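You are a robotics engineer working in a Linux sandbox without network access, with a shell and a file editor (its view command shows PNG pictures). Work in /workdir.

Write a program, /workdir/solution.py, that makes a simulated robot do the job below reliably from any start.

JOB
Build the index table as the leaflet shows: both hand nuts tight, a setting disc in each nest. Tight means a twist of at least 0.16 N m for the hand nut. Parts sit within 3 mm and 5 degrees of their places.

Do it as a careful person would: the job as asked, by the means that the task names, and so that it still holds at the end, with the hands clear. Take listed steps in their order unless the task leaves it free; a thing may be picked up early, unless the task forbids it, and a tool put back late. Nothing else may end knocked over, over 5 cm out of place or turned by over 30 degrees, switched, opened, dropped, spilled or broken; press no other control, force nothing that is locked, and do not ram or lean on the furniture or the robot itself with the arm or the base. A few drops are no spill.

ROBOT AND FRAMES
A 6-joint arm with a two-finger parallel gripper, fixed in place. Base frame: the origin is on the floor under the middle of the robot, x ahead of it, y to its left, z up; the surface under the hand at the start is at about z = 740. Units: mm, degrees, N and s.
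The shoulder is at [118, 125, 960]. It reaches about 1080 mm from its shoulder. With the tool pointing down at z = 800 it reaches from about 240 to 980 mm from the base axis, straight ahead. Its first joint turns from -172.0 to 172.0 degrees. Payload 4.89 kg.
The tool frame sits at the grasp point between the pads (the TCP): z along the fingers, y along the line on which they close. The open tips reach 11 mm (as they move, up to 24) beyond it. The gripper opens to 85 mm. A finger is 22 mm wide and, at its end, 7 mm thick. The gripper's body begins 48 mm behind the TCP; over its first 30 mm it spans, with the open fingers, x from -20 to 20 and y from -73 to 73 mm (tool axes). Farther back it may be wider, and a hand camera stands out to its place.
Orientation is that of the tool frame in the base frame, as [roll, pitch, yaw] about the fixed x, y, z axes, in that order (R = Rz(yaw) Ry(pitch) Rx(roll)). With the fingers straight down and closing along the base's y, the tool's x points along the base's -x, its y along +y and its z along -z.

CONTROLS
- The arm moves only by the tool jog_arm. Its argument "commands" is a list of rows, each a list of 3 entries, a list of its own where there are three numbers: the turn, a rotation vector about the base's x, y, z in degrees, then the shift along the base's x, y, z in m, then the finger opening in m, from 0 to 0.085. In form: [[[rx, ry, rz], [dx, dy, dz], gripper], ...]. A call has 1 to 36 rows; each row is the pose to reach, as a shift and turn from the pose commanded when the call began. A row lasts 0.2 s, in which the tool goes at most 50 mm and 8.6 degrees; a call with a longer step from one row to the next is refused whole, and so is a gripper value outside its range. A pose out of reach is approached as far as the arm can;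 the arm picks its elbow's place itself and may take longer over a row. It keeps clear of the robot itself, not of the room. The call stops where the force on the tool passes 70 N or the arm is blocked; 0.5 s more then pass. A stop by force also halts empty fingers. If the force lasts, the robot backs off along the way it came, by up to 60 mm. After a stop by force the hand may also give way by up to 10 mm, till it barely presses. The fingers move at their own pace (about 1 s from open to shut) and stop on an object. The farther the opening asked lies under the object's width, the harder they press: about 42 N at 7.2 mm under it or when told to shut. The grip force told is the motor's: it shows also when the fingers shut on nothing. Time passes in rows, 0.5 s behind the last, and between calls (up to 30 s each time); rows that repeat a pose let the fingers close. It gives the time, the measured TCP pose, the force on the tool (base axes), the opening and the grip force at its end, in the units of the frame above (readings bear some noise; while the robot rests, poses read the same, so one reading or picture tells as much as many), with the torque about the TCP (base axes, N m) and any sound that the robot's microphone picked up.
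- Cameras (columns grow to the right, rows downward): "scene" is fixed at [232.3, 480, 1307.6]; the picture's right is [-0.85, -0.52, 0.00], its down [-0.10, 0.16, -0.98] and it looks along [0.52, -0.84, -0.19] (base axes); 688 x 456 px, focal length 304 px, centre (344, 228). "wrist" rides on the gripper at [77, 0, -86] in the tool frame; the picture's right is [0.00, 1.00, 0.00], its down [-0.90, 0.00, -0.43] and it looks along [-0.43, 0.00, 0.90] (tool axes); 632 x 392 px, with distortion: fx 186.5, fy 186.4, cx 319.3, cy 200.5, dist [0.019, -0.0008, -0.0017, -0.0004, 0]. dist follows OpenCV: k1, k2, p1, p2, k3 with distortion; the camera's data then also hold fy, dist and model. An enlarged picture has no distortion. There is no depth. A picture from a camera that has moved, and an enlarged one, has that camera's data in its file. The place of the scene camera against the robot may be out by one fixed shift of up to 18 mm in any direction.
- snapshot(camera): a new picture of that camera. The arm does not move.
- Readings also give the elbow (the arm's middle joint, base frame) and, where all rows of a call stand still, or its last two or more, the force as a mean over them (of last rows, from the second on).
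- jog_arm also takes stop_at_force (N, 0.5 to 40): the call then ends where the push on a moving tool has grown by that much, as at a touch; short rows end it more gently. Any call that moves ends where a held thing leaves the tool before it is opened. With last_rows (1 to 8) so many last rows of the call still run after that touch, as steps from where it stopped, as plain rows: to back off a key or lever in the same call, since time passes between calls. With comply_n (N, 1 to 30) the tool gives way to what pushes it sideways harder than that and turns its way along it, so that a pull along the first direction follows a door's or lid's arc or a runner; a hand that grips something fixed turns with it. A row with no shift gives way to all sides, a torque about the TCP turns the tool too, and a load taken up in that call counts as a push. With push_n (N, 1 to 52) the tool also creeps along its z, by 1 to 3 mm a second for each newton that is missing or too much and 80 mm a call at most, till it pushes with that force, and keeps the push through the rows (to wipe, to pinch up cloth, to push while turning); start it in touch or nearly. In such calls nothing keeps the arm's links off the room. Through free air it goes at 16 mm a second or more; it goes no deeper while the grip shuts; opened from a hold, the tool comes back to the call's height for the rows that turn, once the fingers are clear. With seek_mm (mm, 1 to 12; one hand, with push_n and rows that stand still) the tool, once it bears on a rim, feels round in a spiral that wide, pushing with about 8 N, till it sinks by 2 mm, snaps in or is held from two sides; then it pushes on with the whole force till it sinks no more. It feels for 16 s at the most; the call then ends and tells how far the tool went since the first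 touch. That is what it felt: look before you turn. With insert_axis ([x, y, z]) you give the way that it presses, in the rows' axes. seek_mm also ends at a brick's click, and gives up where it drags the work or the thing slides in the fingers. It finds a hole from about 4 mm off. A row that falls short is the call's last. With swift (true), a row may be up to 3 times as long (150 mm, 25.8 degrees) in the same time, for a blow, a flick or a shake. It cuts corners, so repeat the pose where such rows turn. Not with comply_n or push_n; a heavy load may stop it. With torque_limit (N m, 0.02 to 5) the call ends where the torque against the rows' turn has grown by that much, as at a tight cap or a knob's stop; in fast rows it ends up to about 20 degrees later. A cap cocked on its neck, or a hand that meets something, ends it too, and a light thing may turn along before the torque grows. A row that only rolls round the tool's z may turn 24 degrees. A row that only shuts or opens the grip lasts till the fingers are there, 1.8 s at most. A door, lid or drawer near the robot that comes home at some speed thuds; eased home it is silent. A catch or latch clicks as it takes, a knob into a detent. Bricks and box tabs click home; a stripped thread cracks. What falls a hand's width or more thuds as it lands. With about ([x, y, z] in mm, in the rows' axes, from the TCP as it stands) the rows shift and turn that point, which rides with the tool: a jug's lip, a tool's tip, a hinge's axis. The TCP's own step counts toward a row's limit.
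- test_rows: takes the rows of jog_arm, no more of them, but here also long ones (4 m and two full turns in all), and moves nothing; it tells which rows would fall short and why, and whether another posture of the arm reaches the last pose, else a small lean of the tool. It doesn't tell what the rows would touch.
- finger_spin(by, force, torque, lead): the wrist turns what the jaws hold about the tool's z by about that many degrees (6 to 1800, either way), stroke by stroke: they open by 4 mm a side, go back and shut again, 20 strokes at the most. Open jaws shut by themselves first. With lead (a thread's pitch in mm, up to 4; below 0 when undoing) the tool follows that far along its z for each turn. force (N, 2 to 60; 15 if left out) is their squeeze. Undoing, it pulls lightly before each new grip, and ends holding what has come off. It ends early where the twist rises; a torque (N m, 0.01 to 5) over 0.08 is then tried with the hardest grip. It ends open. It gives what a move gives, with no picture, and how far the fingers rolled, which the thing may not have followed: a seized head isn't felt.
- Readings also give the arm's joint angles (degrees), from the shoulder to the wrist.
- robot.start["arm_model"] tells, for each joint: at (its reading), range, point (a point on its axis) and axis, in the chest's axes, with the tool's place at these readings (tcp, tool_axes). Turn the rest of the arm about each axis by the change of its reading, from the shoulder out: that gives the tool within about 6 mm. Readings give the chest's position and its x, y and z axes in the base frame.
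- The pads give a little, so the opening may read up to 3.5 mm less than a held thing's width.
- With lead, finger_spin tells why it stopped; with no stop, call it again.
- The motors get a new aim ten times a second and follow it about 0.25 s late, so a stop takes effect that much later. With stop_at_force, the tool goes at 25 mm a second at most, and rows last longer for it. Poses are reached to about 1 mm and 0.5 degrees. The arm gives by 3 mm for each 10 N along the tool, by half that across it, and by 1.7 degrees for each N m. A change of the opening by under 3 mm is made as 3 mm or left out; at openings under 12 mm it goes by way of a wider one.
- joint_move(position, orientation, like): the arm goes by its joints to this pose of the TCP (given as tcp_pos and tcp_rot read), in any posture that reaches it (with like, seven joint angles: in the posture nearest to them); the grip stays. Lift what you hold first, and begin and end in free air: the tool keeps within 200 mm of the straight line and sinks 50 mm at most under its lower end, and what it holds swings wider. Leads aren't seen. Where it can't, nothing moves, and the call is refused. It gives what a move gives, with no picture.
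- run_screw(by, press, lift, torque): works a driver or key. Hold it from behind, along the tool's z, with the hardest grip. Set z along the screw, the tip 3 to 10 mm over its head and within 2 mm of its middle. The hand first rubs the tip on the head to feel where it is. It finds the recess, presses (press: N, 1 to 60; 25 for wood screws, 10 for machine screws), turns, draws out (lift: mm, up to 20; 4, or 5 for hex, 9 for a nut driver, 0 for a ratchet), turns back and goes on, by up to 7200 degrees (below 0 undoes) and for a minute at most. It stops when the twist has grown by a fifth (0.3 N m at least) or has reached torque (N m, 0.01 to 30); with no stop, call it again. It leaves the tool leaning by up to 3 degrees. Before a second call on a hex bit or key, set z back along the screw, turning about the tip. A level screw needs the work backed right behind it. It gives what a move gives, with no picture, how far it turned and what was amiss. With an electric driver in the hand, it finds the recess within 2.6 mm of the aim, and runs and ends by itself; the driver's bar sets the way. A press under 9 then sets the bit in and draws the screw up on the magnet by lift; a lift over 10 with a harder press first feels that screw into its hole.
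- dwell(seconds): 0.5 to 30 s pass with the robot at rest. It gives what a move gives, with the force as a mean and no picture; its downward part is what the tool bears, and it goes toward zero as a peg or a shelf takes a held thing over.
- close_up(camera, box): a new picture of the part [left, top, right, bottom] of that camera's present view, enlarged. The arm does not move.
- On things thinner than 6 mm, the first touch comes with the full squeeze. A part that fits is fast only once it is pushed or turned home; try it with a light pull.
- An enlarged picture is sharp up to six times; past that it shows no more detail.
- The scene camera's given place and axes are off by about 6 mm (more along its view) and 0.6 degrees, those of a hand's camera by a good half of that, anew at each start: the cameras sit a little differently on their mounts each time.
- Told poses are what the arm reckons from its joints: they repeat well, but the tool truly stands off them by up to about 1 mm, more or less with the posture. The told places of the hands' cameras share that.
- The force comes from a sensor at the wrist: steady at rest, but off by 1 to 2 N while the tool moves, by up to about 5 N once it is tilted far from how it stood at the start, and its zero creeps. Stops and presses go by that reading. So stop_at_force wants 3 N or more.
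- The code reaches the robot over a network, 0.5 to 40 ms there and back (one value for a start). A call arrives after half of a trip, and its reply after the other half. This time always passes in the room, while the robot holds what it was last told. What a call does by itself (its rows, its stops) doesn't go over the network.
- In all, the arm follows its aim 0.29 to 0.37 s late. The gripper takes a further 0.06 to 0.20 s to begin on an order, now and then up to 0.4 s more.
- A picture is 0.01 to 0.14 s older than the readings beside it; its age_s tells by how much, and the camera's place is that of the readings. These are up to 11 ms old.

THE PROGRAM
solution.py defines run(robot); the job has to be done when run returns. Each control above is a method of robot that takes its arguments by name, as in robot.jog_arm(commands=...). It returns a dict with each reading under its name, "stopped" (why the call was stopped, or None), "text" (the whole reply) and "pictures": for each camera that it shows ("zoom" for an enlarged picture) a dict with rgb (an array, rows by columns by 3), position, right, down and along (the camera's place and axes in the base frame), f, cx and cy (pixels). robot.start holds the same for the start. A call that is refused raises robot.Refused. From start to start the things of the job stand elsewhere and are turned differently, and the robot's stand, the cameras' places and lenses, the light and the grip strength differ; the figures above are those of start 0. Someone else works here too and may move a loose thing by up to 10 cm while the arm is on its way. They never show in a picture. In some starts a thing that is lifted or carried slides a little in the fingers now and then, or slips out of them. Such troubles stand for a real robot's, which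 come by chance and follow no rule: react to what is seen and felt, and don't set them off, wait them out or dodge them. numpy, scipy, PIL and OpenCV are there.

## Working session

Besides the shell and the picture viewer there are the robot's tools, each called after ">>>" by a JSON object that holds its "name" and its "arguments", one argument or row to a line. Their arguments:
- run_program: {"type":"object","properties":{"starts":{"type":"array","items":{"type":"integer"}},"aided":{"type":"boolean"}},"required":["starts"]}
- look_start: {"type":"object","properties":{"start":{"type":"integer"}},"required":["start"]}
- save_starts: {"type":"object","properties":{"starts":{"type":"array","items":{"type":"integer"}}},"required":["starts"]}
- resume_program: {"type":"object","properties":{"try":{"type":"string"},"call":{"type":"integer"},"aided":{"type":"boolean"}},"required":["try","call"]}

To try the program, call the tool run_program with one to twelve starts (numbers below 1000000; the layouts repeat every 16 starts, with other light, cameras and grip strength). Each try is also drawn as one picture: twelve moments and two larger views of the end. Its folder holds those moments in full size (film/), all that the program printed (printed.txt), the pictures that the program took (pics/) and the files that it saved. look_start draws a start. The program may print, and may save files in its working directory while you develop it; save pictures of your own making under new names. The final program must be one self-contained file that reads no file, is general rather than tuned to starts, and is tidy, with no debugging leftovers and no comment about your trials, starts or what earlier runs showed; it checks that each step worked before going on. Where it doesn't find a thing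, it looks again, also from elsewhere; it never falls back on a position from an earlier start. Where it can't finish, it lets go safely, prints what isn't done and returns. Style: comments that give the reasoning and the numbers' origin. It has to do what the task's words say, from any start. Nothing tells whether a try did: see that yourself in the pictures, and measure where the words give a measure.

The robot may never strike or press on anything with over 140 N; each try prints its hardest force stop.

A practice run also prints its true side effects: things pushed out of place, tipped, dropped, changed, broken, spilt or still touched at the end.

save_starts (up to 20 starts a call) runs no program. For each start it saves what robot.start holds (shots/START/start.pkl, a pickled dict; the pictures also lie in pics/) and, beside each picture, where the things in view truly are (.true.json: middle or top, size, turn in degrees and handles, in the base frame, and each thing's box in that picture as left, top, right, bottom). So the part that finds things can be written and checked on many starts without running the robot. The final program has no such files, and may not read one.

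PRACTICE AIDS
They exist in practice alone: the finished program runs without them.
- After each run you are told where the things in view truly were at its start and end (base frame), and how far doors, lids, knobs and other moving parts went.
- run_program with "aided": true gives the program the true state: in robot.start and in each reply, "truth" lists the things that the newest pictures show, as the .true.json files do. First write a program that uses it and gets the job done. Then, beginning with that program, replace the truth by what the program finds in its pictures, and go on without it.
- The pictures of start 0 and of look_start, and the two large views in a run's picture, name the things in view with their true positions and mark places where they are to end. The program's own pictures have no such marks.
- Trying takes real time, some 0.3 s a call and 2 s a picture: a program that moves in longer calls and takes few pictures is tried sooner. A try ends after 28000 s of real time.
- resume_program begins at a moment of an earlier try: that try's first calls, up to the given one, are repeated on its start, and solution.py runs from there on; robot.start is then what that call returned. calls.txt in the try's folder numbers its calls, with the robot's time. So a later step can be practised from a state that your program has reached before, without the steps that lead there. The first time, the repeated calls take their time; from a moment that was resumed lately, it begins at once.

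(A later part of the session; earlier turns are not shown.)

>>> {"name": "run_program", "arguments": {
  "starts": [104,105,106,107,108,109,110,111]
}}

```text
start 104: the program ran to its end; ended at 722 s after 431 calls; force stops 0; side effects: none; picture: runs/053_start104/film.png
truly, at the start (base frame, mm): bed plate middle [508.0, -503.0, 788.0], turned -127.0 degrees; short bush middle [396.0, -347.0, 745.0], turned -156.0 degrees; tall bush middle [625.0, -576.0, 748.0], turned -5.0 degrees; driver wheel middle [174.0, -552.0, 759.0], turned 62.0 degrees; star wheel middle [334.0, -761.0, 755.0], turned 34.0 degrees; toothed pulley middle [441.0, -298.0, 750.0], turned 63.0 degrees; dial plate middle [650.0, -201.0, 753.0], turned -40.0 degrees; disc nest middle [719.0, -357.0, 748.0], turned 103.0 degrees; setting disc middle [73.0, -640.0, 746.0], turned -55.0 degrees; disc nest middle [816.0, -269.0, 748.0], turned -35.0 degrees; setting disc middle [145.0, -802.0, 746.0], turned -136.0 degrees; disc nest middle [873.0, -165.0, 748.0], turned 47.0 degrees; setting disc middle [224.0, -844.0, 746.0], turned -105.0 degrees; disc nest middle [913.0, -319.0, 748.0], turned 12.0 degrees; setting disc middle [106.0, -726.0, 746.0], turned 60.0 degrees; hand nut middle [531.0, -774.0, 750.0], turned 3.0 degrees
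truly, at the end (base frame, mm): bed plate middle [508.0, -503.0, 788.0], turned -127.0 degrees; driver wheel middle [470.0, -552.0, 786.0], turned -127.0 degrees; toothed pulley middle [477.0, -543.0, 808.0], turned 141.0 degrees; dial plate middle [541.0, -459.0, 810.0], turned -37.0 degrees; disc nest middle [548.0, -511.0, 813.0], turned 88.0 degrees; setting disc middle [591.0, -452.0, 823.0], turned 35.0 degrees; disc nest middle [592.0, -452.0, 813.0], turned -5.0 degrees; setting disc middle [489.0, -467.0, 823.0], turned -61.0 degrees; disc nest middle [489.0, -467.0, 813.0], turned 62.0 degrees; setting disc middle [548.0, -510.0, 823.0], turned -75.0 degrees; disc nest middle [533.0, -408.0, 813.0], turned -18.0 degrees; setting disc middle [533.0, -407.0, 823.0], turned 105.0 degrees; hand nut middle [541.0, -459.0, 834.0], turned -29.0 degrees; hand nut middle [477.0, -543.0, 829.0], turned -30.0 degrees
All steps are done.

start 105: the program ran to its end; ended at 711 s after 438 calls; force stops 0; side effects: none; picture: runs/053_start105/film.png
truly, at the start (base frame, mm): bed plate middle [486.0, -453.0, 788.0], turned -127.0 degrees; short bush middle [574.0, -597.0, 745.0], turned -158.0 degrees; tall bush middle [485.0, -267.0, 748.0], turned 37.0 degrees; driver wheel middle [229.0, -598.0, 759.0], turned -135.0 degrees; star wheel middle [347.0, -677.0, 755.0], turned 42.0 degrees; toothed pulley middle [141.0, -541.0, 750.0], turned 24.0 degrees; dial plate middle [666.0, -232.0, 753.0], turned 136.0 degrees; disc nest middle [928.0, -237.0, 748.0], turned 59.0 degrees; setting disc middle [93.0, -758.0, 746.0], turned 132.0 degrees; disc nest middle [757.0, -318.0, 748.0], turned -135.0 degrees; setting disc middle [96.0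, -642.0, 746.0], turned 91.0 degrees; disc nest middle [843.0, -458.0, 748.0], turned 16.0 degrees; setting disc middle [384.0, -790.0, 746.0], turned 141.0 degrees; disc nest middle [809.0, -94.0, 748.0], turned -143.0 degrees; setting disc middle [259.0, -776.0, 746.0], turned -178.0 degrees; hand nut middle [350.0, -344.0, 750.0], turned 148.0 degrees
truly, at the end (base frame, mm): bed plate middle [486.0, -453.0, 788.0], turned -127.0 degrees; driver wheel middle [449.0, -502.0, 786.0], turned -127.0 degrees; toothed pulley middle [456.0, -493.0, 808.0], turned 141.0 degrees; dial plate middle [519.0, -409.0, 810.0], turned 144.0 degrees; disc nest middle [467.0, -417.0, 813.0], turned 89.0 degrees; setting disc middle [467.0, -417.0, 823.0], turned -138.0 degrees; disc nest middle [526.0, -460.0, 813.0], turned -150.0 degrees; setting disc middle [511.0, -357.0, 823.0], turned 136.0 degrees; disc nest middle [570.0, -401.0, 813.0], turned 62.0 degrees; setting disc middle [526.0, -460.0, 823.0], turned 156.0 degrees; disc nest middle [511.0, -357.0, 813.0], turned 177.0 degrees; setting disc middle [570.0, -401.0, 823.0], turned -103.0 degrees; hand nut middle [456.0, -493.0, 829.0], turned 150.0 degrees; hand nut middle [519.0, -409.0, 834.0], turned 151.0 degrees
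short bush: the part left the fingers
All steps are done.

start 106: the program ran to its end; ended at 728 s after 438 calls; force stops 0; side effects: none; picture: runs/053_start106/film.png
truly, at the start (base frame, mm): bed plate middle [607.0, -487.0, 788.0], turned 37.0 degrees; short bush middle [636.0, -251.0, 745.0], turned 23.0 degrees; tall bush middle [443.0, -409.0, 748.0], turned -48.0 degrees; driver wheel middle [303.0, -540.0, 759.0], turned -141.0 degrees; star wheel middle [415.0, -663.0, 755.0], turned -127.0 degrees; toothed pulley middle [579.0, -293.0, 750.0], turned 10.0 degrees; dial plate middle [716.0, -152.0, 753.0], turned -49.0 degrees; disc nest middle [814.0, -385.0, 748.0], turned 163.0 degrees; setting disc middle [183.0, -620.0, 746.0], turned -164.0 degrees; disc nest middle [822.0, -267.0, 748.0], turned -145.0 degrees; setting disc middle [278.0, -700.0, 746.0], turned 92.0 degrees; disc nest middle [913.0, -160.0, 748.0], turned 22.0 degrees; setting disc middle [296.0, -796.0, 746.0], turned -151.0 degrees; disc nest middle [890.0, -5.0, 748.0], turned 45.0 degrees; setting disc middle [470.0, -783.0, 746.0], turned -115.0 degrees; hand nut middle [388.0, -446.0, 750.0], turned -14.0 degrees
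truly, at the end (base frame, mm): bed plate middle [607.0, -487.0, 788.0], turned 37.0 degrees; driver wheel middle [656.0, -450.0, 786.0], turned 36.0 degrees; star wheel middle [564.0, -520.0, 788.0], turned -143.0 degrees; toothed pulley middle [648.0, -457.0, 808.0], turned -52.0 degrees; dial plate middle [564.0, -520.0, 810.0], turned -53.0 degrees; disc nest middle [571.0, -469.0, 813.0], turned 148.0 degrees; setting disc middle [615.0, -527.0, 823.0], turned -104.0 degrees; disc nest middle [512.0, -513.0, 813.0], turned -130.0 degrees; setting disc middle [512.0, -513.0, 823.0], turned 152.0 degrees; disc nest middle [556.0, -572.0, 813.0], turned -23.0 degrees; setting disc middle [556.0, -572.0, 823.0], turned -136.0 degrees; disc nest middle [615.0, -528.0, 813.0], turned 30.0 degrees; setting disc middle [571.0, -469.0, 823.0], turned -145.0 degrees; hand nut middle [647.0, -457.0, 829.0], turned 27.0 degrees; hand nut middle [563.0, -520.0, 834.0], turned 61.0 degrees
tall bush: the tall bush isn't where it was
All steps are done.

start 107: the program ran to its end; ended at 779 s after 463 calls; force stops 0; side effects: none; picture: runs/053_start107/film.png
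truly, at the start (base frame, mm): bed plate middle [543.0, -378.0, 788.0], turned 45.0 degrees; short bush middle [550.0, -195.0, 745.0], turned 157.0 degrees; tall bush middle [707.0, -433.0, 748.0], turned -132.0 degrees; driver wheel middle [269.0, -495.0, 759.0], turned 134.0 degrees; star wheel middle [441.0, -620.0, 755.0], turned -119.0 degrees; toothed pulley middle [343.0, -358.0, 750.0], turned -37.0 degrees; dial plate middle [659.0, -102.0, 753.0], turned -136.0 degrees; disc nest middle [956.0, -284.0, 748.0], turned 55.0 degrees; setting disc middle [174.0, -613.0, 746.0], turned 132.0 degrees; disc nest middle [798.0, -281.0, 748.0], turned 34.0 degrees; setting disc middle [235.0, -834.0, 746.0], turned -152.0 degrees; disc nest middle [940.0, -115.0, 748.0], turned 7.0 degrees; setting disc middle [317.0, -696.0, 746.0], turned 0.0 degrees; disc nest middle [842.0, -154.0, 748.0], turned 98.0 degrees; setting disc middle [445.0, -832.0, 746.0], turned 37.0 degrees; hand nut middle [424.0, -288.0, 750.0], turned -119.0 degrees
truly, at the end (base frame, mm): bed plate middle [543.0, -377.0, 788.0], turned 45.0 degrees; driver wheel middle [587.0, -335.0, 786.0], turned 45.0 degrees; toothed pulley middle [579.0, -342.0, 808.0], turned -43.0 degrees; dial plate middle [504.0, -416.0, 810.0], turned 135.0 degrees; disc nest middle [504.0, -468.0, 813.0], turned 26.0 degrees; setting disc middle [453.0, -415.0, 823.0], turned -153.0 degrees; disc nest middle [505.0, -364.0, 813.0], turned 19.0 degrees; setting disc middle [557.0, -416.0, 823.0], turned -77.0 degrees; disc nest middle [557.0, -416.0, 813.0], turned 7.0 degrees; setting disc middle [505.0, -364.0, 823.0], turned 30.0 degrees; disc nest middle [453.0, -416.0, 813.0], turned 113.0 degrees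; setting disc middle [504.0, -468.0, 823.0], turned 52.0 degrees; hand nut middle [579.0, -342.0, 829.0], turned -113.0 degrees; hand nut middle [504.0, -416.0, 834.0], turned -22.0 degrees
dial plate: the dial plate isn't between the fingers
All steps are done.

start 108: the program ran to its end; ended at 2302 s after 951 calls; force stops 0; side effects: none; picture: runs/053_start108/film.png
truly, at the start (base frame, mm): bed plate middle [423.0, -514.0, 788.0], turned -138.0 degrees; short bush middle [517.0, -330.0, 745.0], turned -132.0 degrees; tall bush middle [369.0, -276.0, 748.0], turned 72.0 degrees; driver wheel middle [151.0, -613.0, 759.0], turned -135.0 degrees; star wheel middle [304.0, -923.0, 755.0], turned -53.0 degrees; toothed pulley middle [298.0, -401.0, 750.0], turned -153.0 degrees; dial plate middle [578.0, -219.0, 753.0], turned -130.0 degrees; disc nest middle [670.0, -387.0, 748.0], turned -145.0 degrees; setting disc middle [79.0, -766.0, 746.0], turned 102.0 degrees; disc nest middle [427.0, -322.0, 748.0], turned 43.0 degrees; setting disc middle [3.0, -825.0, 746.0], turned -94.0 degrees; disc nest middle [842.0, -371.0, 748.0], turned -19.0 degrees; setting disc middle [272.0, -737.0, 746.0], turned -119.0 degrees; disc nest middle [672.0, -82.0, 748.0], turned -58.0 degrees; setting disc middle [143.0, -944.0, 746.0], turned -22.0 degrees; hand nut middle [16.0, -657.0, 750.0], turned 72.0 degrees
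truly, at the end (base frame, mm): bed plate middle [417.0, -528.0, 788.0], turned -138.0 degrees; driver wheel middle [371.0, -569.0, 786.0], turned -139.0 degrees; toothed pulley middle [380.0, -562.0, 808.0], turned -49.0 degrees; dial plate middle [458.0, -492.0, 810.0], turned -136.0 degrees; disc nest middle [54.0, -649.0, 748.0], turned -162.0 degrees; setting disc middle [79.0, -766.0, 746.0], turned 102.0 degrees; disc nest middle [193.0, -824.0, 748.0], turned 56.0 degrees; setting disc middle [3.0, -825.0, 746.0], turned -94.0 degrees; disc nest middle [692.0, -255.0, 748.0], turned -1.0 degrees; setting disc middle [276.0, -740.0, 746.0], turned -116.0 degrees; disc nest middle [578.0, -128.0, 748.0], turned 132.0 degrees; setting disc middle [143.0, -944.0, 746.0], turned -22.0 degrees; hand nut middle [457.0, -491.0, 834.0], turned 107.0 degrees; hand nut middle [380.0, -562.0, 829.0], turned 46.0 degrees
disc nest 4: the part left the fingers
disc nest 1, seen again: the disc nest doesn't sit right
disc nest 1: the fingers met something on the way down
disc nest 1: the fingers met something on the way down
disc nest 2, seen again: the disc nest doesn't sit right
disc nest 1: the fingers met something on the way down
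disc nest 3, seen again: the disc nest doesn't sit right
disc nest 1: the bed isn't where it was
disc nest 1: the bed isn't where it was
disc nest 1: the part left the fingers
disc nest 1: the hand met something on its way
disc nest 1: the bed isn't where it was
disc nest 1: the hand met something on its way
disc nest 1: the hand met something on its way
disc nest 1: the bed isn't where it was
disc nest 1: the bed isn't where it was
disc nest 1: the hand met something on its way
disc nest 1: the bed isn't where it was
disc nest 1: the bed isn't where it was
Not done (the bed isn't where it was): disc nest 1, disc nest 2, disc nest 3, disc nest 4, setting disc 1, setting disc 2, setting disc 3, setting disc 4

start 109: the program ran to its end; ended at 681 s after 422 calls; force stops 0; side effects: none; picture: runs/053_start109/film.png
truly, at the start (base frame, mm): bed plate middle [519.0, -533.0, 788.0], turned -136.0 degrees; short bush middle [403.0, -456.0, 745.0], turned -115.0 degrees; tall bush middle [728.0, -458.0, 748.0], turned 3.0 degrees; driver wheel middle [222.0, -610.0, 759.0], turned 49.0 degrees; star wheel middle [379.0, -760.0, 755.0], turned -134.0 degrees; toothed pulley middle [114.0, -732.0, 750.0], turned -44.0 degrees; dial plate middle [618.0, -190.0, 753.0], turned 43.0 degrees; disc nest middle [685.0, -355.0, 748.0], turned -163.0 degrees; setting disc middle [92.0, -843.0, 746.0], turned -26.0 degrees; disc nest middle [838.0, -346.0, 748.0], turned -135.0 degrees; setting disc middle [231.0, -875.0, 746.0], turned -138.0 degrees; disc nest middle [861.0, -234.0, 748.0], turned -47.0 degrees; setting disc middle [224.0, -769.0, 746.0], turned 122.0 degrees; disc nest middle [788.0, -65.0, 748.0], turned -41.0 degrees;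 setting disc middle [32.0, -708.0, 746.0], turned 174.0 degrees; hand nut middle [346.0, -425.0, 750.0], turned -34.0 degrees
truly, at the end (base frame, mm): bed plate middle [519.0, -533.0, 788.0], turned -136.0 degrees; driver wheel middle [475.0, -576.0, 786.0], turned -136.0 degrees; star wheel middle [558.0, -495.0, 788.0], turned -136.0 degrees; toothed pulley middle [483.0, -568.0, 808.0], turned 42.0 degrees; dial plate middle [559.0, -495.0, 810.0], turned 44.0 degrees; disc nest middle [557.0, -547.0, 813.0], turned -177.0 degrees; setting disc middle [505.0, -494.0, 823.0], turned 50.0 degrees; disc nest middle [610.0, -496.0, 813.0], turned -104.0 degrees; setting disc middle [610.0, -496.0, 823.0], turned -94.0 degrees; disc nest middle [559.0, -443.0, 813.0], turned -78.0 degrees; setting disc middle [557.0, -547.0, 823.0], turned 152.0 degrees; disc nest middle [506.0, -494.0, 813.0], turned -41.0 degrees; setting disc middle [559.0, -443.0, 823.0], turned -140.0 degrees; hand nut middle [483.0, -568.0, 829.0], turned -35.0 degrees; hand nut middle [559.0, -495.0, 834.0], turned 107.0 degrees
All steps are done.

start 110: the program ran to its end; ended at 715 s after 446 calls; force stops 0; side effects: none; picture: runs/053_start110/film.png
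truly, at the start (base frame, mm): bed plate middle [451.0, -437.0, 788.0], turned -133.0 degrees; short bush middle [386.0, -225.0, 745.0], turned 161.0 degrees; tall bush middle [693.0, -401.0, 748.0], turned -14.0 degrees; driver wheel middle [243.0, -679.0, 759.0], turned 144.0 degrees; star wheel middle [335.0, -903.0, 755.0], turned 143.0 degrees; toothed pulley middle [200.0, -450.0, 750.0], turned -62.0 degrees; dial plate middle [600.0, -220.0, 753.0], turned -136.0 degrees; disc nest middle [884.0, -161.0, 748.0], turned 132.0 degrees; setting disc middle [143.0, -837.0, 746.0], turned -133.0 degrees; disc nest middle [749.0, -331.0, 748.0], turned -136.0 degrees; setting disc middle [71.0, -747.0, 746.0], turned 166.0 degrees; disc nest middle [824.0, -235.0, 748.0], turned -135.0 degrees; setting disc middle [455.0, -642.0, 746.0], turned 37.0 degrees; disc nest middle [705.0, -86.0, 748.0], turned -56.0 degrees; setting disc middle [464.0, -833.0, 746.0], turned -13.0 degrees; hand nut middle [241.0, -392.0, 750.0], turned 19.0 degrees
truly, at the end (base frame, mm): bed plate middle [451.0, -437.0, 788.0], turned -133.0 degrees; driver wheel middle [409.0, -482.0, 786.0], turned -133.0 degrees; star wheel middle [488.0, -396.0, 788.0], turned 137.0 degrees; toothed pulley middle [417.0, -473.0, 808.0], turned 45.0 degrees; dial plate middle [488.0, -396.0, 810.0], turned -133.0 degrees; disc nest middle [436.0, -398.0, 813.0], turned 147.0 degrees; setting disc middle [436.0, -399.0, 823.0], turned -58.0 degrees; disc nest middle [490.0, -448.0, 813.0], turned -151.0 degrees; setting disc middle [486.0, -345.0, 823.0], turned -149.0 degrees; disc nest middle [540.0, -394.0, 813.0], turned -135.0 degrees; setting disc middle [490.0, -448.0, 823.0], turned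 37.0 degrees; disc nest middle [486.0, -345.0, 813.0], turned -86.0 degrees; setting disc middle [540.0, -394.0, 823.0], turned 47.0 degrees; hand nut middle [488.0, -396.0, 834.0], turned 71.0 degrees; hand nut middle [417.0, -473.0, 829.0], turned -128.0 degrees
All steps are done.

start 111: the program ran to its end; ended at 854 s after 511 calls; force stops 0; side effects: none; picture: runs/053_start111/film.png
truly, at the start (base frame, mm): bed plate middle [427.0, -520.0, 788.0], turned 44.0 degrees; short bush middle [409.0, -317.0, 745.0], turned -47.0 degrees; tall bush middle [436.0, -713.0, 748.0], turned -10.0 degrees; driver wheel middle [217.0, -676.0, 759.0], turned 134.0 degrees; star wheel middle [146.0, -864.0, 755.0], turned 72.0 degrees; toothed pulley middle [579.0, -583.0, 750.0], turned -150.0 degrees; dial plate middle [566.0, -300.0, 753.0], turned -48.0 degrees; disc nest middle [648.0, -442.0, 748.0], turned -117.0 degrees; setting disc middle [37.0, -676.0, 746.0], turned 169.0 degrees; disc nest middle [661.0, -158.0, 748.0], turned 159.0 degrees; setting disc middle [-50.0, -840.0, 746.0], turned -157.0 degrees; disc nest middle [751.0, -285.0, 748.0], turned 132.0 degrees; setting disc middle [323.0, -769.0, 746.0], turned 14.0 degrees; disc nest middle [809.0, -589.0, 748.0], turned 39.0 degrees; hand nut middle [266.0, -499.0, 750.0], turned 37.0 degrees; hand nut middle [207.0, -521.0, 750.0], turned 52.0 degrees
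truly, at the end (base frame, mm): bed plate middle [427.0, -520.0, 788.0], turned 44.0 degrees; driver wheel middle [470.0, -477.0, 786.0], turned 45.0 degrees; toothed pulley middle [462.0, -484.0, 808.0], turned -133.0 degrees; dial plate middle [387.0, -558.0, 810.0], turned -46.0 degrees; disc nest middle [388.0, -507.0, 813.0], turned -147.0 degrees; setting disc middle [335.0, -557.0, 823.0], turned -94.0 degrees; disc nest middle [439.0, -560.0, 813.0], turned -171.0 degrees; setting disc middle [440.0, -560.0, 823.0], turned -68.0 degrees; disc nest middle [386.0, -610.0, 813.0], turned 87.0 degrees; setting disc middle [388.0, -507.0, 823.0], turned 29.0 degrees; disc nest middle [335.0, -557.0, 813.0], turned -42.0 degrees; setting disc middle [386.0, -609.0, 823.0], turned -76.0 degrees; hand nut middle [463.0, -485.0, 829.0], turned 144.0 degrees; hand nut middle [387.0, -558.0, 834.0], turned 96.0 degrees
dial plate: the part left the fingers
disc nest 2: the part left the fingers
setting disc 2: the part left the fingers
All steps are done.
```

```bash
cd /workdir; python3 dev/peek.py 052 053
```

```text
052_start96 285 pts; raw p95 4.35; residual p95 0.74; >0.7px: 16
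052_start97 288 pts; raw p95 3.73; residual p95 0.48; >0.7px: 12
052_start98 275 pts; raw p95 1.42; residual p95 0.48; >0.7px: 9
052_start99 234 pts; raw p95 2.92; residual p95 0.55; >0.7px: 4
052_start100 290 pts; raw p95 1.89; residual p95 0.70; >0.7px: 16
052_start101 269 pts; raw p95 0.76; residual p95 0.47; >0.7px: 6
052_start102 242 pts; raw p95 4.55; residual p95 0.60; >0.7px: 11
052_start103 365 pts; raw p95 3.87; residual p95 0.64; >0.7px: 17
053_start104 280 pts; raw p95 2.36; residual p95 0.70; >0.7px: 13
053_start105 283 pts; raw p95 0.57; residual p95 0.40; >0.7px: 5
053_start106 300 pts; raw p95 1.36; residual p95 0.45; >0.7px: 4
053_start107 240 pts; raw p95 2.56; residual p95 0.77; >0.7px: 15
053_start108 330 pts; raw p95 3.72; residual p95 0.69; >0.7px: 16
053_start109 312 pts; raw p95 1.67; residual p95 0.61; >0.7px: 11
053_start110 286 pts; raw p95 2.60; residual p95 0.53; >0.7px: 8
053_start111 280 pts; raw p95 2.45; residual p95 0.64; >0.7px: 11
```

View /tmp/m.png

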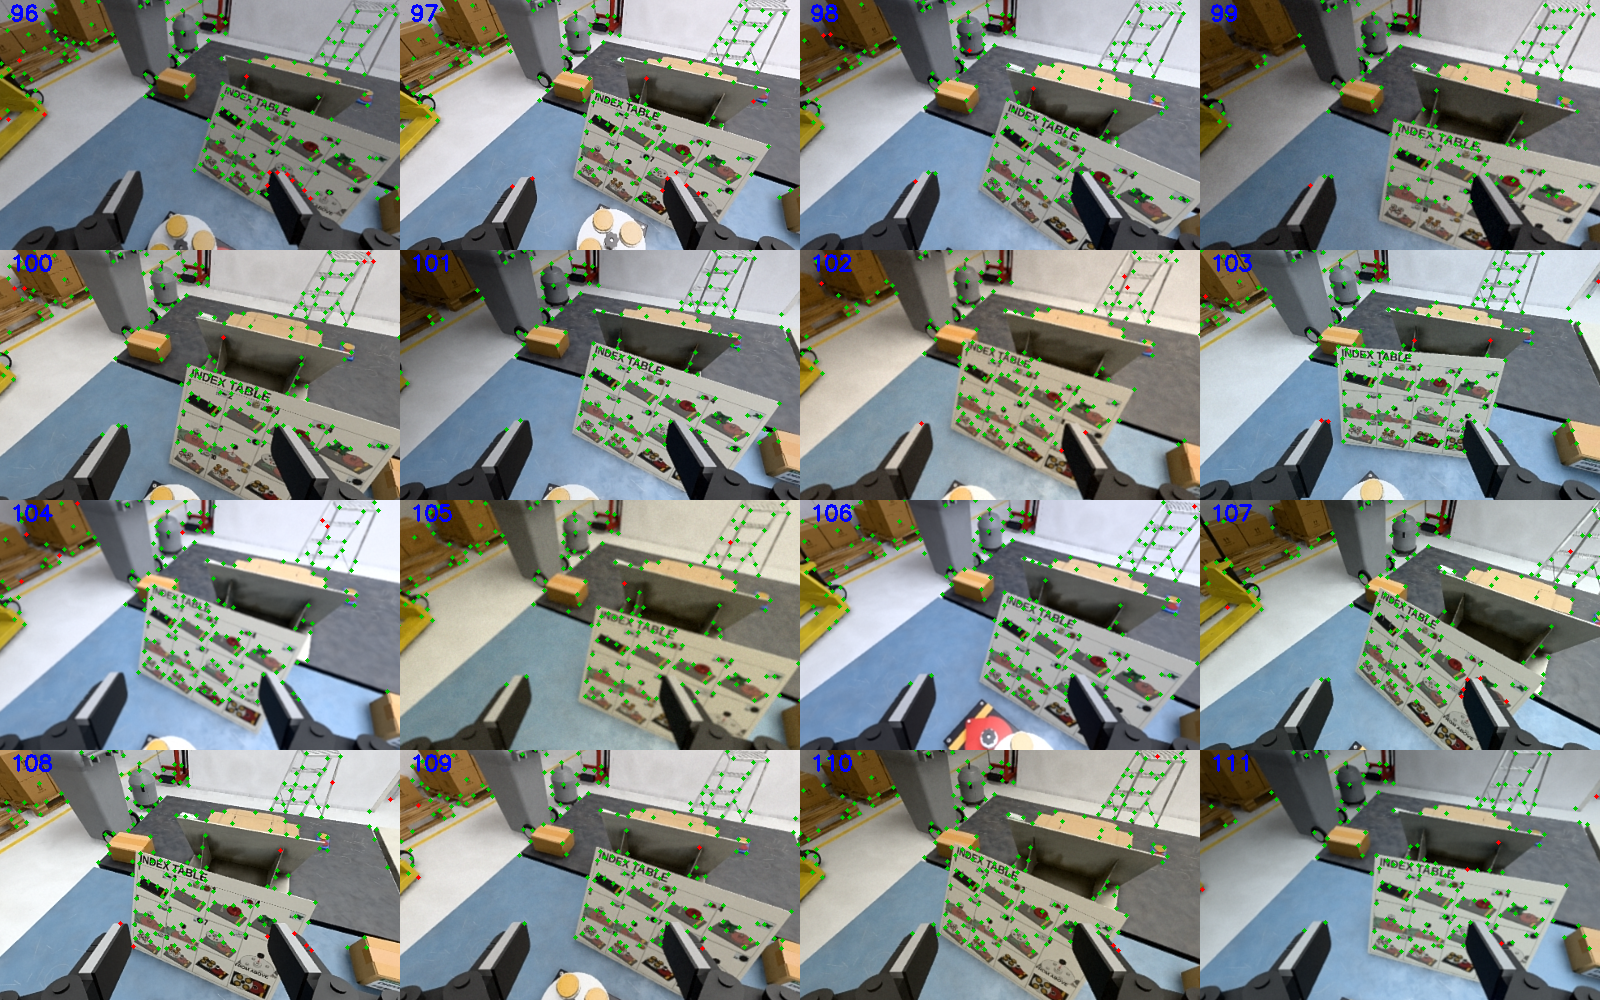

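```bash
cd /workdir; awk '/^#/{n=$1} /^>>>/{print n, $0}' runs/053_start108/dev.txt | cut -c1-200 | head -70; cat dev/lg.sh
```

```text
#341 >>> disc nest 4: the part left the fingers
#355 >>> disc nest 1, seen again: the disc nest doesn't sit right
#371 >>> hunt #366 wide [ 461. -529.] [[423.0, -454.0, 814.0], [457.0, -544.0, 814.0], [514.0, -537.0, 783.0], [459.0, -563.0, 777.0]]
#379 >>> hunt #374 at [ 423. -454.  814.] best 0.71 up [ 423. -455.   65.    0.    0.    0.]
#384 >>> disc nest 1: the fingers met something on the way down
#402 >>> hunt #397 at [ 274. -304.  755.] best 0.04 up [ 291. -298.   40.    0.    9.   48.]
#410 >>> hunt #405 at [ 318. -260.  755.] best 0.07 side [ 313. -276.    3.  156.    0.    0.]
#418 >>> hunt #413 wide [ 423. -455.] [[423.0, -455.0, 814.0], [457.0, -544.0, 813.0], [390.0, -450.0, 789.0], [543.0, -518.0, 768.0]]
#426 >>> hunt #421 at [ 423. -455.  814.] best 0.71 up [ 423. -455.   65.    0.    0.    0.]
#430 >>> disc nest 1: the fingers met something on the way down
#449 >>> hunt #444 at [ 276. -301.  755.] best 0.05 up [ 298. -287.   40.    0.   36.   34.]
#457 >>> hunt #452 at [ 319. -260.  755.] best 0.04 side [ 312. -275.    4.  263.    0.    0.]
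#465 >>> hunt #460 at [ 365. -215.  755.] best 0.10 side [ 368. -202.   -4.  135.    0.    0.]
#473 >>> hunt #468 wide [ 423. -455.] [[423.0, -455.0, 814.0], [457.0, -544.0, 813.0], [392.0, -447.0, 789.0], [380.0, -472.0, 783.0]]
#481 >>> hunt #476 at [ 423. -455.  814.] best 0.71 up [ 423. -455.   65.    0.    0.    0.]
#494 >>> disc nest 2, seen again: the disc nest doesn't sit right
#510 >>> hunt #505 at [ 275. -302.  755.] best 0.07 up [ 298. -291.   35.    0.   19.   33.]
#518 >>> hunt #513 at [ 318. -260.  755.] best 0.07 side [ 314. -275.    6.  155.    0.    0.]
#526 >>> hunt #521 at [ 368. -212.  755.] best 0.10 side [ 370. -200.   -5.  315.    0.    0.]
#534 >>> hunt #529 wide [ 461. -529.] [[509.0, -492.0, 814.0], [457.0, -544.0, 814.0], [458.0, -566.0, 775.0], [512.0, -538.0, 783.0]]
#542 >>> hunt #537 at [ 509. -492.  814.] best 0.68 up [ 509. -492.   65.    0.    0.    0.]
#546 >>> disc nest 1: the fingers met something on the way down
#564 >>> hunt #559 at [ 318. -260.  755.] best 0.08 side [ 314. -275.    6.  155.    0.    0.]
#572 >>> hunt #567 at [ 275. -302.  755.] best 0.04 up [ 301. -283.   34.    0.   38.   31.]
#580 >>> hunt #575 wide [ 510. -492.] [[509.0, -492.0, 814.0], [457.0, -544.0, 814.0], [516.0, -535.0, 781.0], [476.0, -563.0, 784.0]]
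#588 >>> hunt #583 at [ 509. -492.  814.] best 0.68 up [ 509. -492.   65.    0.    0.    0.]
#601 >>> disc nest 3, seen again: the disc nest doesn't sit right
#617 >>> hunt #612 at [ 279. -299.  755.] best 0.04 up [ 292. -298.   36.    0.    9.   48.]
#625 >>> hunt #620 at [ 319. -259.  755.] best 0.04 up [ 317. -283.   28.    0.   29.   26.]
#633 >>> hunt #628 at [ 368. -212.  755.] best 0.10 side [ 370. -200.   -5.  135.    0.    0.]
#641 >>> hunt #636 wide [ 461. -529.] [[456.0, -544.0, 814.0], [522.0, -528.0, 778.0], [609.0, -403.0, 756.0], [457.0, -563.0, 776.0]]
#649 >>> hunt #644 at [ 456. -544.  814.] best 0.67 up [ 457. -543.   65.    0.    0.    0.]
#666 >>> disc nest 1: the bed isn't where it was
#693 >>> disc nest 1: the bed isn't where it was
#696 >>> disc nest 1: the part left the fingers
#715 >>> disc nest 1: the hand met something on its way
#742 >>> disc nest 1: the bed isn't where it was
#777 >>> disc nest 1: the hand met something on its way
#803 >>> disc nest 1: the hand met something on its way
#830 >>> disc nest 1: the bed isn't where it was
#857 >>> disc nest 1: the bed isn't where it was
#882 >>> disc nest 1: the hand met something on its way
#910 >>> disc nest 1: the bed isn't where it was
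#937 >>> disc nest 1: the bed isn't where it was
#937 >>> Not done (the bed isn't where it was): disc nest 1, disc nest 2, disc nest 3, disc nest 4, setting disc 1, setting disc 2, setting disc 3, setting disc 4
#!/bin/bash
# lg.sh run from to : compact log between call numbers
awk -v a=$2 -v b=$3 '/^#/{n=substr($1,2)+0} n>=a&&n<=b' /workdir/runs/$1/dev.txt | grep -v " picture \|travel<overview" | sed -E 's/ r=\[[^]]*\]//; s/ +/ /g; s/in row ([0-9]+): the ([a-z]+).*/STOP\1 \2/; s/ l=-?0\.[0-9]//; s/ t=[0-9.]+//' | cut -c1-${4:-150}
```

```bash
cd /workdir; dev/lg.sh 053_start108 270 385 190 | grep -vE 'travel<look_round'
```

```text
#270 tighten<put_on n=12 p=[ 463.4 -476.8 859.5] y=124.6 e=[ 0. 0.2 -0.3] F=[-0.1, 0.0, 6.0] T=[0.18, -0.04, 0.05] w=32.4 
#271 tighten<put_on n=12 p=[ 464. -477.1 859.1] y=-10.5 e=[ 0.6 -0.1 1.4] F=[3.1, -0.5, 3.1] T=[0.07, 0.0, 0.04] w=32.4 
#272 set_opening<tighten n=1 p=[ 463. -477.1 858.1] y=-10.5 e=[-0.4 -0.1 -0.1] F=[-0.3, 0.0, 1.0] T=[0.02, -0.04, 0.02] w=45.4 
#273 tighten<put_on n=6 p=[ 463. -477.1 858.2] y=124.5 e=[-0.3 -0. 0.1] F=[-0.6, -0.7, 0.7] T=[0.13, -0.08, 0.01] w=45.4 
#274 tighten<put_on n=6 p=[ 463.1 -477.3 858.4] y=-100.5 e=[-0.1 -0.2 0.2] F=[-0.4, -0.2, 1.0] T=[0.05, -0.05, 0.01] w=45.4 
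#275 tighten<put_on n=1 p=[ 463.8 -476.4 858.4] y=-100.5 e=[ 0.2 0.4 -0.7] F=[-0.7, -0.2, 1.2] T=[0.04, -0.1, 0.01] w=45.4 
#276 set_opening<tighten n=1 p=[ 463.7 -476.4 858.5] y=-100.6 e=[ 0. 0.3 -0.4] F=[-1.1, -0.5, 1.5] T=[0.1, -0.04, 0.01] w=32.4 
#277 tighten<put_on n=12 p=[ 464.2 -477.6 858.1] y=124.4 e=[ 0.5 -1. -0.6] F=[0.6, -0.6, 1.9] T=[0.05, 0.01, -0.14] w=32.4 STOP12 torque
#278 pull_tight<tighten n=3 p=[ 464.2 -477.6 858.1] y=139.3 e=[0. 0. 0.] F=[-0.1, 0.0, 0.9] T=[-0.01, 0.01, 0.2] w=32.4 
#279 pull_tight<tighten n=3 p=[ 464.1 -477.7 858.1] y=136.8 e=[-0.1 -0.1 0. ] F=[-0.1, -0.4, 0.9] T=[0.07, 0.01, 0.22] w=32.4 
#280 pull_tight<tighten n=3 p=[ 464.1 -477.6 858.1] y=134.1 e=[-0.1 0. 0. ] F=[-0.6, -0.4, 0.9] T=[0.19, -0.11, 0.24] w=32.0 
#281 pull_tight<tighten n=3 p=[ 464.2 -477.7 858.1] y=131.3 e=[ 0.1 -0.1 0. ] F=[-1.0, -0.6, 0.6] T=[0.23, -0.16, 0.24] w=32.0 
#282 pull_tight<tighten n=3 p=[ 464.1 -477.7 858. ] y=128.5 e=[-0.1 -0.1 -0.1] F=[-0.7, -0.4, 0.6] T=[0.08, -0.07, 0.3] w=32.0 
#283 pull_tight<tighten n=3 p=[ 464.2 -477.7 858. ] y=127.2 e=[ 0.1 -0. -0.1] F=[-0.4, -0.3, 0.7] T=[0.08, -0.03, 0.31] w=32.0 
#284 set_opening<release n=1 p=[ 464.2 -477.7 858. ] y=127.2 e=[ 0. -0. -0.] F=[-0.2, 0.0, 0.5] T=[0.01, -0.03, 0.02] w=43.9 
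#285 inspect<put_on n=2 p=[ 464.1 -477.5 901. ] y=127.0 e=[-0.1 0.2 0.2] F=[-0.4, -0.4, 0.7] T=[0.08, -0.06, 0.01] w=43.9 
#286 inspect<put_on n=3 p=[ 464.1 -477.5 901. ] y=126.9 e=[-0. 0.1 0.1] F=[-0.4, -0.3, 0.3] T=[0.06, -0.05, 0.01] w=85.3 
 locate inspect hand nut q=0.94 x [ 463.96 -477.13 824.81 242. 0. 0. ] d [ 0.35 0.3 0. 20. ]
 refine inspect hand nut q=0.93 x [ 463.85 -476.92 825.13 242.02 0.2 0.01] d [-0.11 0.21 0.32 0.02 0.2 0.01]
#288 travel<true_driver n=15 p=[ 385.7 -547.6 887.5] y=-153.0 e=[ 0.1 0.1 -0.2] F=[-0.3, 0.1, 0.6] T=[0.0, -0.04, 0.01] w=56.5 
 locate driver_error driver wheel q=0.81 x [ 385.6 -546.81 768.31 1300.58 0. 0. ] d [ 0.02 0.88 0. 360.26]
 fit driver_error driver wheel q=0.74 x [ 385.56 -546.87 768.48 1300.49 0.07 0.13] d [-0.04 -0.06 0.17 -0.1 0.07 0.13]
#290 travel<pick n=16 p=[ 427.3 -323.1 812.5] y=120.0 e=[-0.3 -0.3 0.2] F=[-0.3, -0.8, 0.9] T=[0.13, -0.04, 0.02] w=85.3 
 locate sight disc nest q=0.76 x [ 426.93 -321.96 741.31 0. 0. 0. ] d [-0.64 0.86 0. 0. ]
 locate sight disc nest q=0.49 x [ 425.89 -320.24 741.31 0. 0. 0. ] d [-1.67 2.57 0. 0. ]
#292 pick<take n=4 p=[ 427. -321.5 789.2] y=120.0 e=[0.1 0.5 0.2] F=[-0.2, -0.9, 1.3] T=[0.15, -0.03, 0.02] w=74.5 
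#293 reach_for<pick n=6 p=[ 427.3 -321.9 764.8] y=120.0 e=[0.4 0.1 0.3] F=[-0.5, 0.6, 0.5] T=[-0.07, -0.09, 0.02] w=74.5 
 locate pick disc nest q=0.76 x [ 426.75 -322.06 741.31 0. 0. 0. ] d [-0.18 -0.1 0. 0. ]
#295 set_opening<grasp n=1 p=[ 427.3 -321.8 764.9] y=120.0 e=[0.2 0.1 0.3] F=[-0.5, 0.3, 0.7] T=[0.01, -0.06, 0.03] w=56.5 
#296 travel<carry n=15 p=[ 461. -529.4 851.2] y=120.0 e=[-0.2 0. -0.7] F=[-0.1, 0.0, 0.8] T=[0.02, -0.02, 0.02] w=56.5 
 fit check_work assembly q=0.89 x [ 422.9 -513.88 741.31 222. 0. 0. ] d [0.16 0.35 0. 0.01 0. 0. ]
 locate check_grip disc nest q=0.78 x [ 461.14 -529.42 827.61 -0. -0.05 0.09] d [ 0.2 -0.05 0. 0. ]
 refine check_grip disc nest q=0.77 x [ 461.1 -529.4 827.67 -0. -0.1 0.17] d [-0.03 0.02 0.06 0. -0.05 0.08]
#299 thread_on<put_on n=2 p=[ 461. -529.4 840.7] y=120.0 e=[-0.2 -0.2 -0.2] F=[-0.7, -0.2, 0.6] T=[0.06, -0.1, 0.03] w=56.5 
#300 lower<thread_on n=3 p=[ 461.2 -529.3 829.6] y=120.0 e=[ 0.1 -0. 2.1] F=[-0.7, 0.3, 5.8] T=[0.2, -0.01, 0.05] w=56.5 
#301 set_opening<release n=1 p=[ 461.1 -529.3 827.8] y=120.0 e=[-0.1 0. -1.8] F=[-0.2, -0.1, 1.1] T=[0.03, -0.03, 0.02] w=68.4 
#302 inspect<put_on n=2 p=[ 461.1 -529.1 876.5] y=120.0 e=[-0.1 0.2 -1.8] F=[0.0, -0.1, 0.8] T=[0.04, 0.0, 0.01] w=68.4 
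#303 inspect<put_on n=3 p=[ 461.1 -529.1 876.6] y=120.0 e=[-0. 0.1 -1.1] F=[-0.2, -0.4, 0.5] T=[0.07, -0.03, 0.0] w=85.3 
 locate inspect disc nest q=0.80 x [ 461.04 -529.52 806.31 0. 0. 0. ] d [-0.2 -0.27 0. 0. ]
 refine inspect disc nest q=0.80 x [ 461.12 -529.59 806.11 0. 0.04 -0.1 ] d [ 0.07 -0.07 -0.2 0. 0.04 -0.1 ]
#305 travel<pick n=13 p=[ 669.5 -387.6 811.9] y=135.0 e=[-0.2 -0.1 -0.4] F=[-0.4, -0.2, 1.1] T=[0.05, -0.06, 0.02] w=85.3 
 locate sight disc nest q=0.73 x [ 669.65 -386.98 741.31 0. 0. 0. ] d [-0.01 0.53 0. 0. ]
 locate sight disc nest q=0.45 x [ 667.84 -385.6 741.31 0. 0. 0. ] d [-1.82 1.91 0. 0. ]
#307 pick<take n=4 p=[ 669.4 -387. 788.7] y=135.0 e=[-0.3 -0. -0.3] F=[-0.7, 0.1, 0.5] T=[0.01, -0.11, 0.02] w=74.5 
#308 reach_for<pick n=6 p=[ 669.5 -386.8 764.7] y=135.0 e=[-0.2 0.2 0.2] F=[-0.2, -0.1, 1.3] T=[0.04, -0.04, 0.02] w=74.5 
 locate pick disc nest q=0.76 x [ 669.73 -387.34 741.31 0. 0. 0. ] d [ 0.08 -0.37 0. 0. ]
#310 set_opening<grasp n=1 p=[ 669.6 -386.8 764.8] y=135.1 e=[0. 0.1 0.2] F=[0.5, -0.6, 2.9] T=[0.03, 0.04, 0.03] w=56.5 
#311 travel<carry n=14 p=[ 515. -479.6 851.2] y=164.8 e=[-0.1 0. -0.6] F=[0.5, -0.2, 0.8] T=[0.05, 0.08, 0.03] w=56.5 
 fit check_work assembly q=0.78 x [ 422.53 -513.97 741.31 221.91 0. 0. ] d [-0.26 0.14 0. -0.09 0. 0. ]
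 locate check_grip disc nest q=0.77 x [ 515.17 -479.71 827.71 29.8 -0.24 0.27] d [-0.18 0.11 0. 0. ]
 refine check_grip disc nest q=0.79 x [ 515.38 -479.76 827.7 29.8 -0.28 -0.2 ] d [ 0.21 -0.05 -0.01 0. -0.05 -0.48]
#314 thread_on<put_on n=2 p=[ 515.4 -479.7 840.5] y=164.8 e=[ 0.1 -0. -0.3] F=[-0.7, 0.0, 0.6] T=[0.02, -0.08, 0.02] w=56.5 
#315 lower<thread_on n=3 p=[ 515.7 -479.8 829.7] y=164.7 e=[ 0.4 -0.1 2.2] F=[-0.2, 0.2, 5.7] T=[0.13, 0.06, -0.01] w=56.5 
#316 set_opening<release n=1 p=[ 515.4 -479.6 827.7] y=164.6 e=[-0.3 0.2 -2. ] F=[-0.3, -0.4, 1.6] T=[0.07, -0.05, 0.02] w=68.4 
#317 inspect<put_on n=2 p=[ 515.3 -479.5 876.8] y=164.6 e=[-0.3 0.2 -1.5] F=[0.2, 0.7, 0.4] T=[-0.07, 0.03, 0.0] w=68.8 
#318 inspect<put_on n=3 p=[ 515.3 -479.5 876.8] y=164.6 e=[-0.2 0.1 -1. ] F=[0.1, 0.5, 0.5] T=[-0.05, 0.01, 0.01] w=85.3 
 locate inspect disc nest q=0.80 x [ 515.9 -479.69 806.31 0. 0. 0. ] d [0.36 0.04 0. 0. ]
 refine inspect disc nest q=0.80 x [ 515.91 -479.7 806.27 0. 0.03 -0.01] d [ 0.02 -0.01 -0.04 0. 0.03 -0.01]
#320 travel<pick n=16 p=[ 841.3 -372.3 811.6] y=150.0 e=[-0.2 0.2 -0.7] F=[-0.1, 0.0, 0.8] T=[0.02, -0.01, 0.01] w=85.3 
 locate sight disc nest q=0.73 x [ 842.21 -371.28 741.31 0. 0. 0. ] d [0.7 1.19 0. 0. ]
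 locate sight disc nest q=0.48 x [ 840.3 -370.42 741.31 0. 0. 0. ] d [-1.21 2.05 0. 0. ]
#322 pick<take n=4 p=[ 842.4 -371.1 788.9] y=150.0 e=[ 0.2 0.2 -0.1] F=[-0.2, 0.0, 0.9] T=[0.04, -0.02, 0.02] w=74.5 
#323 reach_for<pick n=6 p=[ 842.2 -371.9 764.6] y=150.0 e=[-0. -0.6 0.1] F=[-0.1, 0.7, 1.2] T=[-0.06, -0.02, 0.03] w=74.5 
 locate pick disc nest q=0.79 x [ 842.1 -371.51 741.31 0. 0. 0. ] d [-0.11 -0.24 0. 0. ]
#325 set_opening<grasp n=1 p=[ 842.2 -371.9 764.6] y=150.0 e=[-0. -0.4 0.1] F=[0.0, 0.9, 1.4] T=[-0.09, 0.0, 0.02] w=56.5 
#326 travel<carry n=23 p=[ 466.4 -424.9 851.2] y=119.9 e=[ 0.2 0.7 -0.4] F=[-0.4, 0.5, 0.8] T=[-0.04, -0.05, 0.02] w=56.5 
 fit check_work assembly q=0.72 x [ 422.39 -514.07 741.31 221.81 0. 0. ] d [-0.31 -0.01 0. -0.15 0. 0. ]
 locate check_grip disc nest q=0.71 x [ 466.32 -425.31 827.91 -29.8 0.12 0.19] d [ 0.13 -0.7 0. 0. ]
 refine check_grip disc nest q=0.71 x [ 466.16 -425.04 828.23 -29.8 -0.32 -0.01] d [-0.16 0.26 0.32 0. -0.44 -0.19]
#329 thread_on<put_on n=2 p=[ 465.4 -425.1 840.3] y=119.9 e=[-0.4 -0.1 -0.3] F=[0.1, -0.4, 1.0] T=[0.1, 0.02, 0.02] w=56.5 
#330 lower<thread_on n=3 p=[ 465.6 -425.2 829.3] y=120.0 e=[-0.1 -0.1 2. ] F=[-0.5, -0.3, 1.9] T=[0.0, -0.11, 0.02] w=56.5 STOP3 force
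#331 set_opening<release n=1 p=[ 465.6 -425.2 829.4] y=120.1 e=[0. 0. 0.1] F=[-0.8, -0.1, 1.1] T=[0.04, -0.1, 0.02] w=68.4 
#332 inspect<put_on n=2 p=[ 465.5 -425.3 877.9] y=120.1 e=[-0.1 -0.1 -0.4] F=[-0.7, -0.3, 0.4] T=[0.06, -0.1, 0.01] w=68.4 
#333 inspect<put_on n=3 p=[ 465.5 -425.3 877.9] y=120.1 e=[-0.1 -0.1 -0.3] F=[-0.5, -0.4, 0.5] T=[0.09, -0.08, 0.0] w=85.3 
 locate inspect disc nest q=0.80 x [ 465.58 -425.03 806.31 0. 0. 0. ] d [-0.44 0.35 0. 0. ]
 refine inspect disc nest q=0.80 x [ 465.61 -425.09 806.21 0. -0.08 -0.01] d [ 0.03 -0.06 -0.1 0. -0.08 -0.01]
#335 travel<pick n=16 p=[671.7 -84.3 812. ] y=157.5 e=[ 0.1 0. -0.3] F=[-0.5, -0.7, 1.0] T=[0.12, -0.08, 0.01] w=85.3 
 locate sight disc nest q=0.72 x [672.09 -81.79 741.31 0. 0. 0. ] d [0.46 2.52 0. 0. ]
 locate sight disc nest q=0.39 x [669.63 -81.02 741.31 0. 0. 0. ] d [-2. 3.29 0. 0. ]
#337 pick<take n=4 p=[671.7 -81.5 789.5] y=157.5 e=[-0.4 0.3 0.5] F=[0.1, -0.1, 1.3] T=[0.03, 0.01, 0.02] w=74.5 
#338 reach_for<pick n=6 p=[672.4 -81.6 764.8] y=157.5 e=[0.3 0.2 0.3] F=[-0.4, 0.4, 1.6] T=[-0.03, -0.05, 0.02] w=74.5 
 locate pick disc nest q=0.74 x [672.14 -81.98 741.31 0. 0. 0. ] d [ 0.05 -0.2 0. 0. ]
#340 set_opening<grasp n=1 p=[672.4 -81.7 765. ] y=157.6 e=[0.2 0. 0.4] F=[-0.2, 0.4, 1.4] T=[-0.04, -0.03, 0.02] w=56.5 
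#341 travel<carry n=28 p=[ 441.7 -429.6 881.4] y=172.7 e=[30. 45.2 29.4] F=[-0.1, 0.4, 0.8] T=[-0.02, -0.02, 0.01] w=14.4 STOP23 held
>>> disc nest 4: the part left the fingers
#342 set_opening<let_go n=1 p=[ 441.4 -429.7 881.3] y=170.8 e=[-0.3 -0.1 -0.1] F=[0.2, -0.1, 0.6] T=[0.04, 0.03, 0.01] w=70.9 
#343 rise<let_go n=1 p=[ 441.6 -429.8 911.6] y=170.8 e=[ 0. -0.2 0.3] F=[-0.1, 0.1, 0.3] T=[0.02, -0.02, 0.0] w=70.9 
 stock missing [] [('disc nest', 330.0, -309.0), ('setting disc', 271.0, -738.0), ('setting disc', 77.0, -766.0), ('setting disc', 141.0, -944.0), ('setting disc', 1.0, -825.0)] strays []
#352 travel<recheck n=22 p=[ 461.1 -529.6 878. ] y=115.5 e=[ 0.1 -0.3 -0.3] F=[-0.3, 0.3, 0.5] T=[0.0, -0.05, 0.02] w=85.0 
#353 inspect<recheck n=1 p=[ 461.1 -529.6 878.1] y=115.5 e=[ 0.1 -0.2 -0.2] F=[-0.4, 0.6, 0.8] T=[-0.05, -0.06, 0.02] w=85.0 
#354 inspect<recheck n=3 p=[ 461.2 -529.4 878. ] y=115.6 e=[ 0.1 0.1 -0.2] F=[-0.2, 0.4, 0.8] T=[-0.01, -0.03, 0.01] w=85.0 
 locate inspect disc nest q=0.19 x [ 454.4 -535.77 806.31 0. 0. 0. ] d [-6.62 -6.5 0. 0. ]
 refine inspect disc nest q=0.20 x [ 454.6 -536.22 805.67 0. -0.43 -0.39] d [ 0.2 -0.46 -0.64 0. -0.43 -0.39]
>>> disc nest 1, seen again: the disc nest doesn't sit right
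#356 rise<overview n=1 p=[ 461.1 -528.9 912. ] y=115.6 e=[-0. 0.5 0.7] F=[-0.2, 0.7, 0.7] T=[-0.05, -0.03, 0.0] w=85.0 
 stock missing ['disc nest'] [('disc nest', 331.0, -309.0), ('setting disc', 77.0, -766.0), ('setting disc', 270.0, -737.0), ('setting disc', 141.0, -943.0), ('setting disc', 1.0, -825.0)] s
>>> hunt #366 wide [ 461. -529.] [[423.0, -454.0, 814.0], [457.0, -544.0, 814.0], [514.0, -537.0, 783.0], [459.0, -563.0, 777.0]]
>>> hunt #374 at [ 423. -454. 814.] best 0.71 up [ 423. -455. 65. 0. 0. 0.]
#380 travel<pick n=21 p=[ 421.4 -455.5 877.1] y=165.0 e=[ 0. -0.1 0.1] F=[-0.9, 0.3, 0.6] T=[-0.01, -0.12, 0.01] w=85.0 
#381 travel<pick n=6 p=[ 423.6 -454.9 876.9] y=-172.5 e=[ 0.3 -0. -0.1] F=[-1.1, 0.1, 0.5] T=[0.03, -0.16, 0.02] w=85.0 
 locate sight disc nest q=0.75 x [ 423.44 -454.6 806.01 0. 0. 0. ] d [0.17 0.29 0. 0. ]
 locate sight disc nest q=0.62 x [ 420.87 -454.84 806.01 0. 0. 0. ] d [-2.4 0.04 0. 0. ]
#383 pick<take n=4 p=[ 423.4 -454.9 854.2] y=-172.5 e=[-0. -0.3 0.5] F=[-0.8, 0.2, 0.6] T=[0.01, -0.1, 0.03] w=74.9 
#384 reach_for<pick n=6 p=[ 423.8 -455.2 837.3] y=-172.5 e=[ 0.4 -0.6 8.1] F=[-1.1, 0.3, 2.8] T=[-0.01, -0.13, 0.0] w=75.2 STOP6 force
>>> disc nest 1: the fingers met something on the way down
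#385 set_opening<let_go n=1 p=[ 423.8 -454.8 837.8] y=-172.5 e=[0. 0.4 0.5] F=[-1.4, 0.2, 3.9] T=[-0.05, -0.16, 0.02] w=75.2 
```

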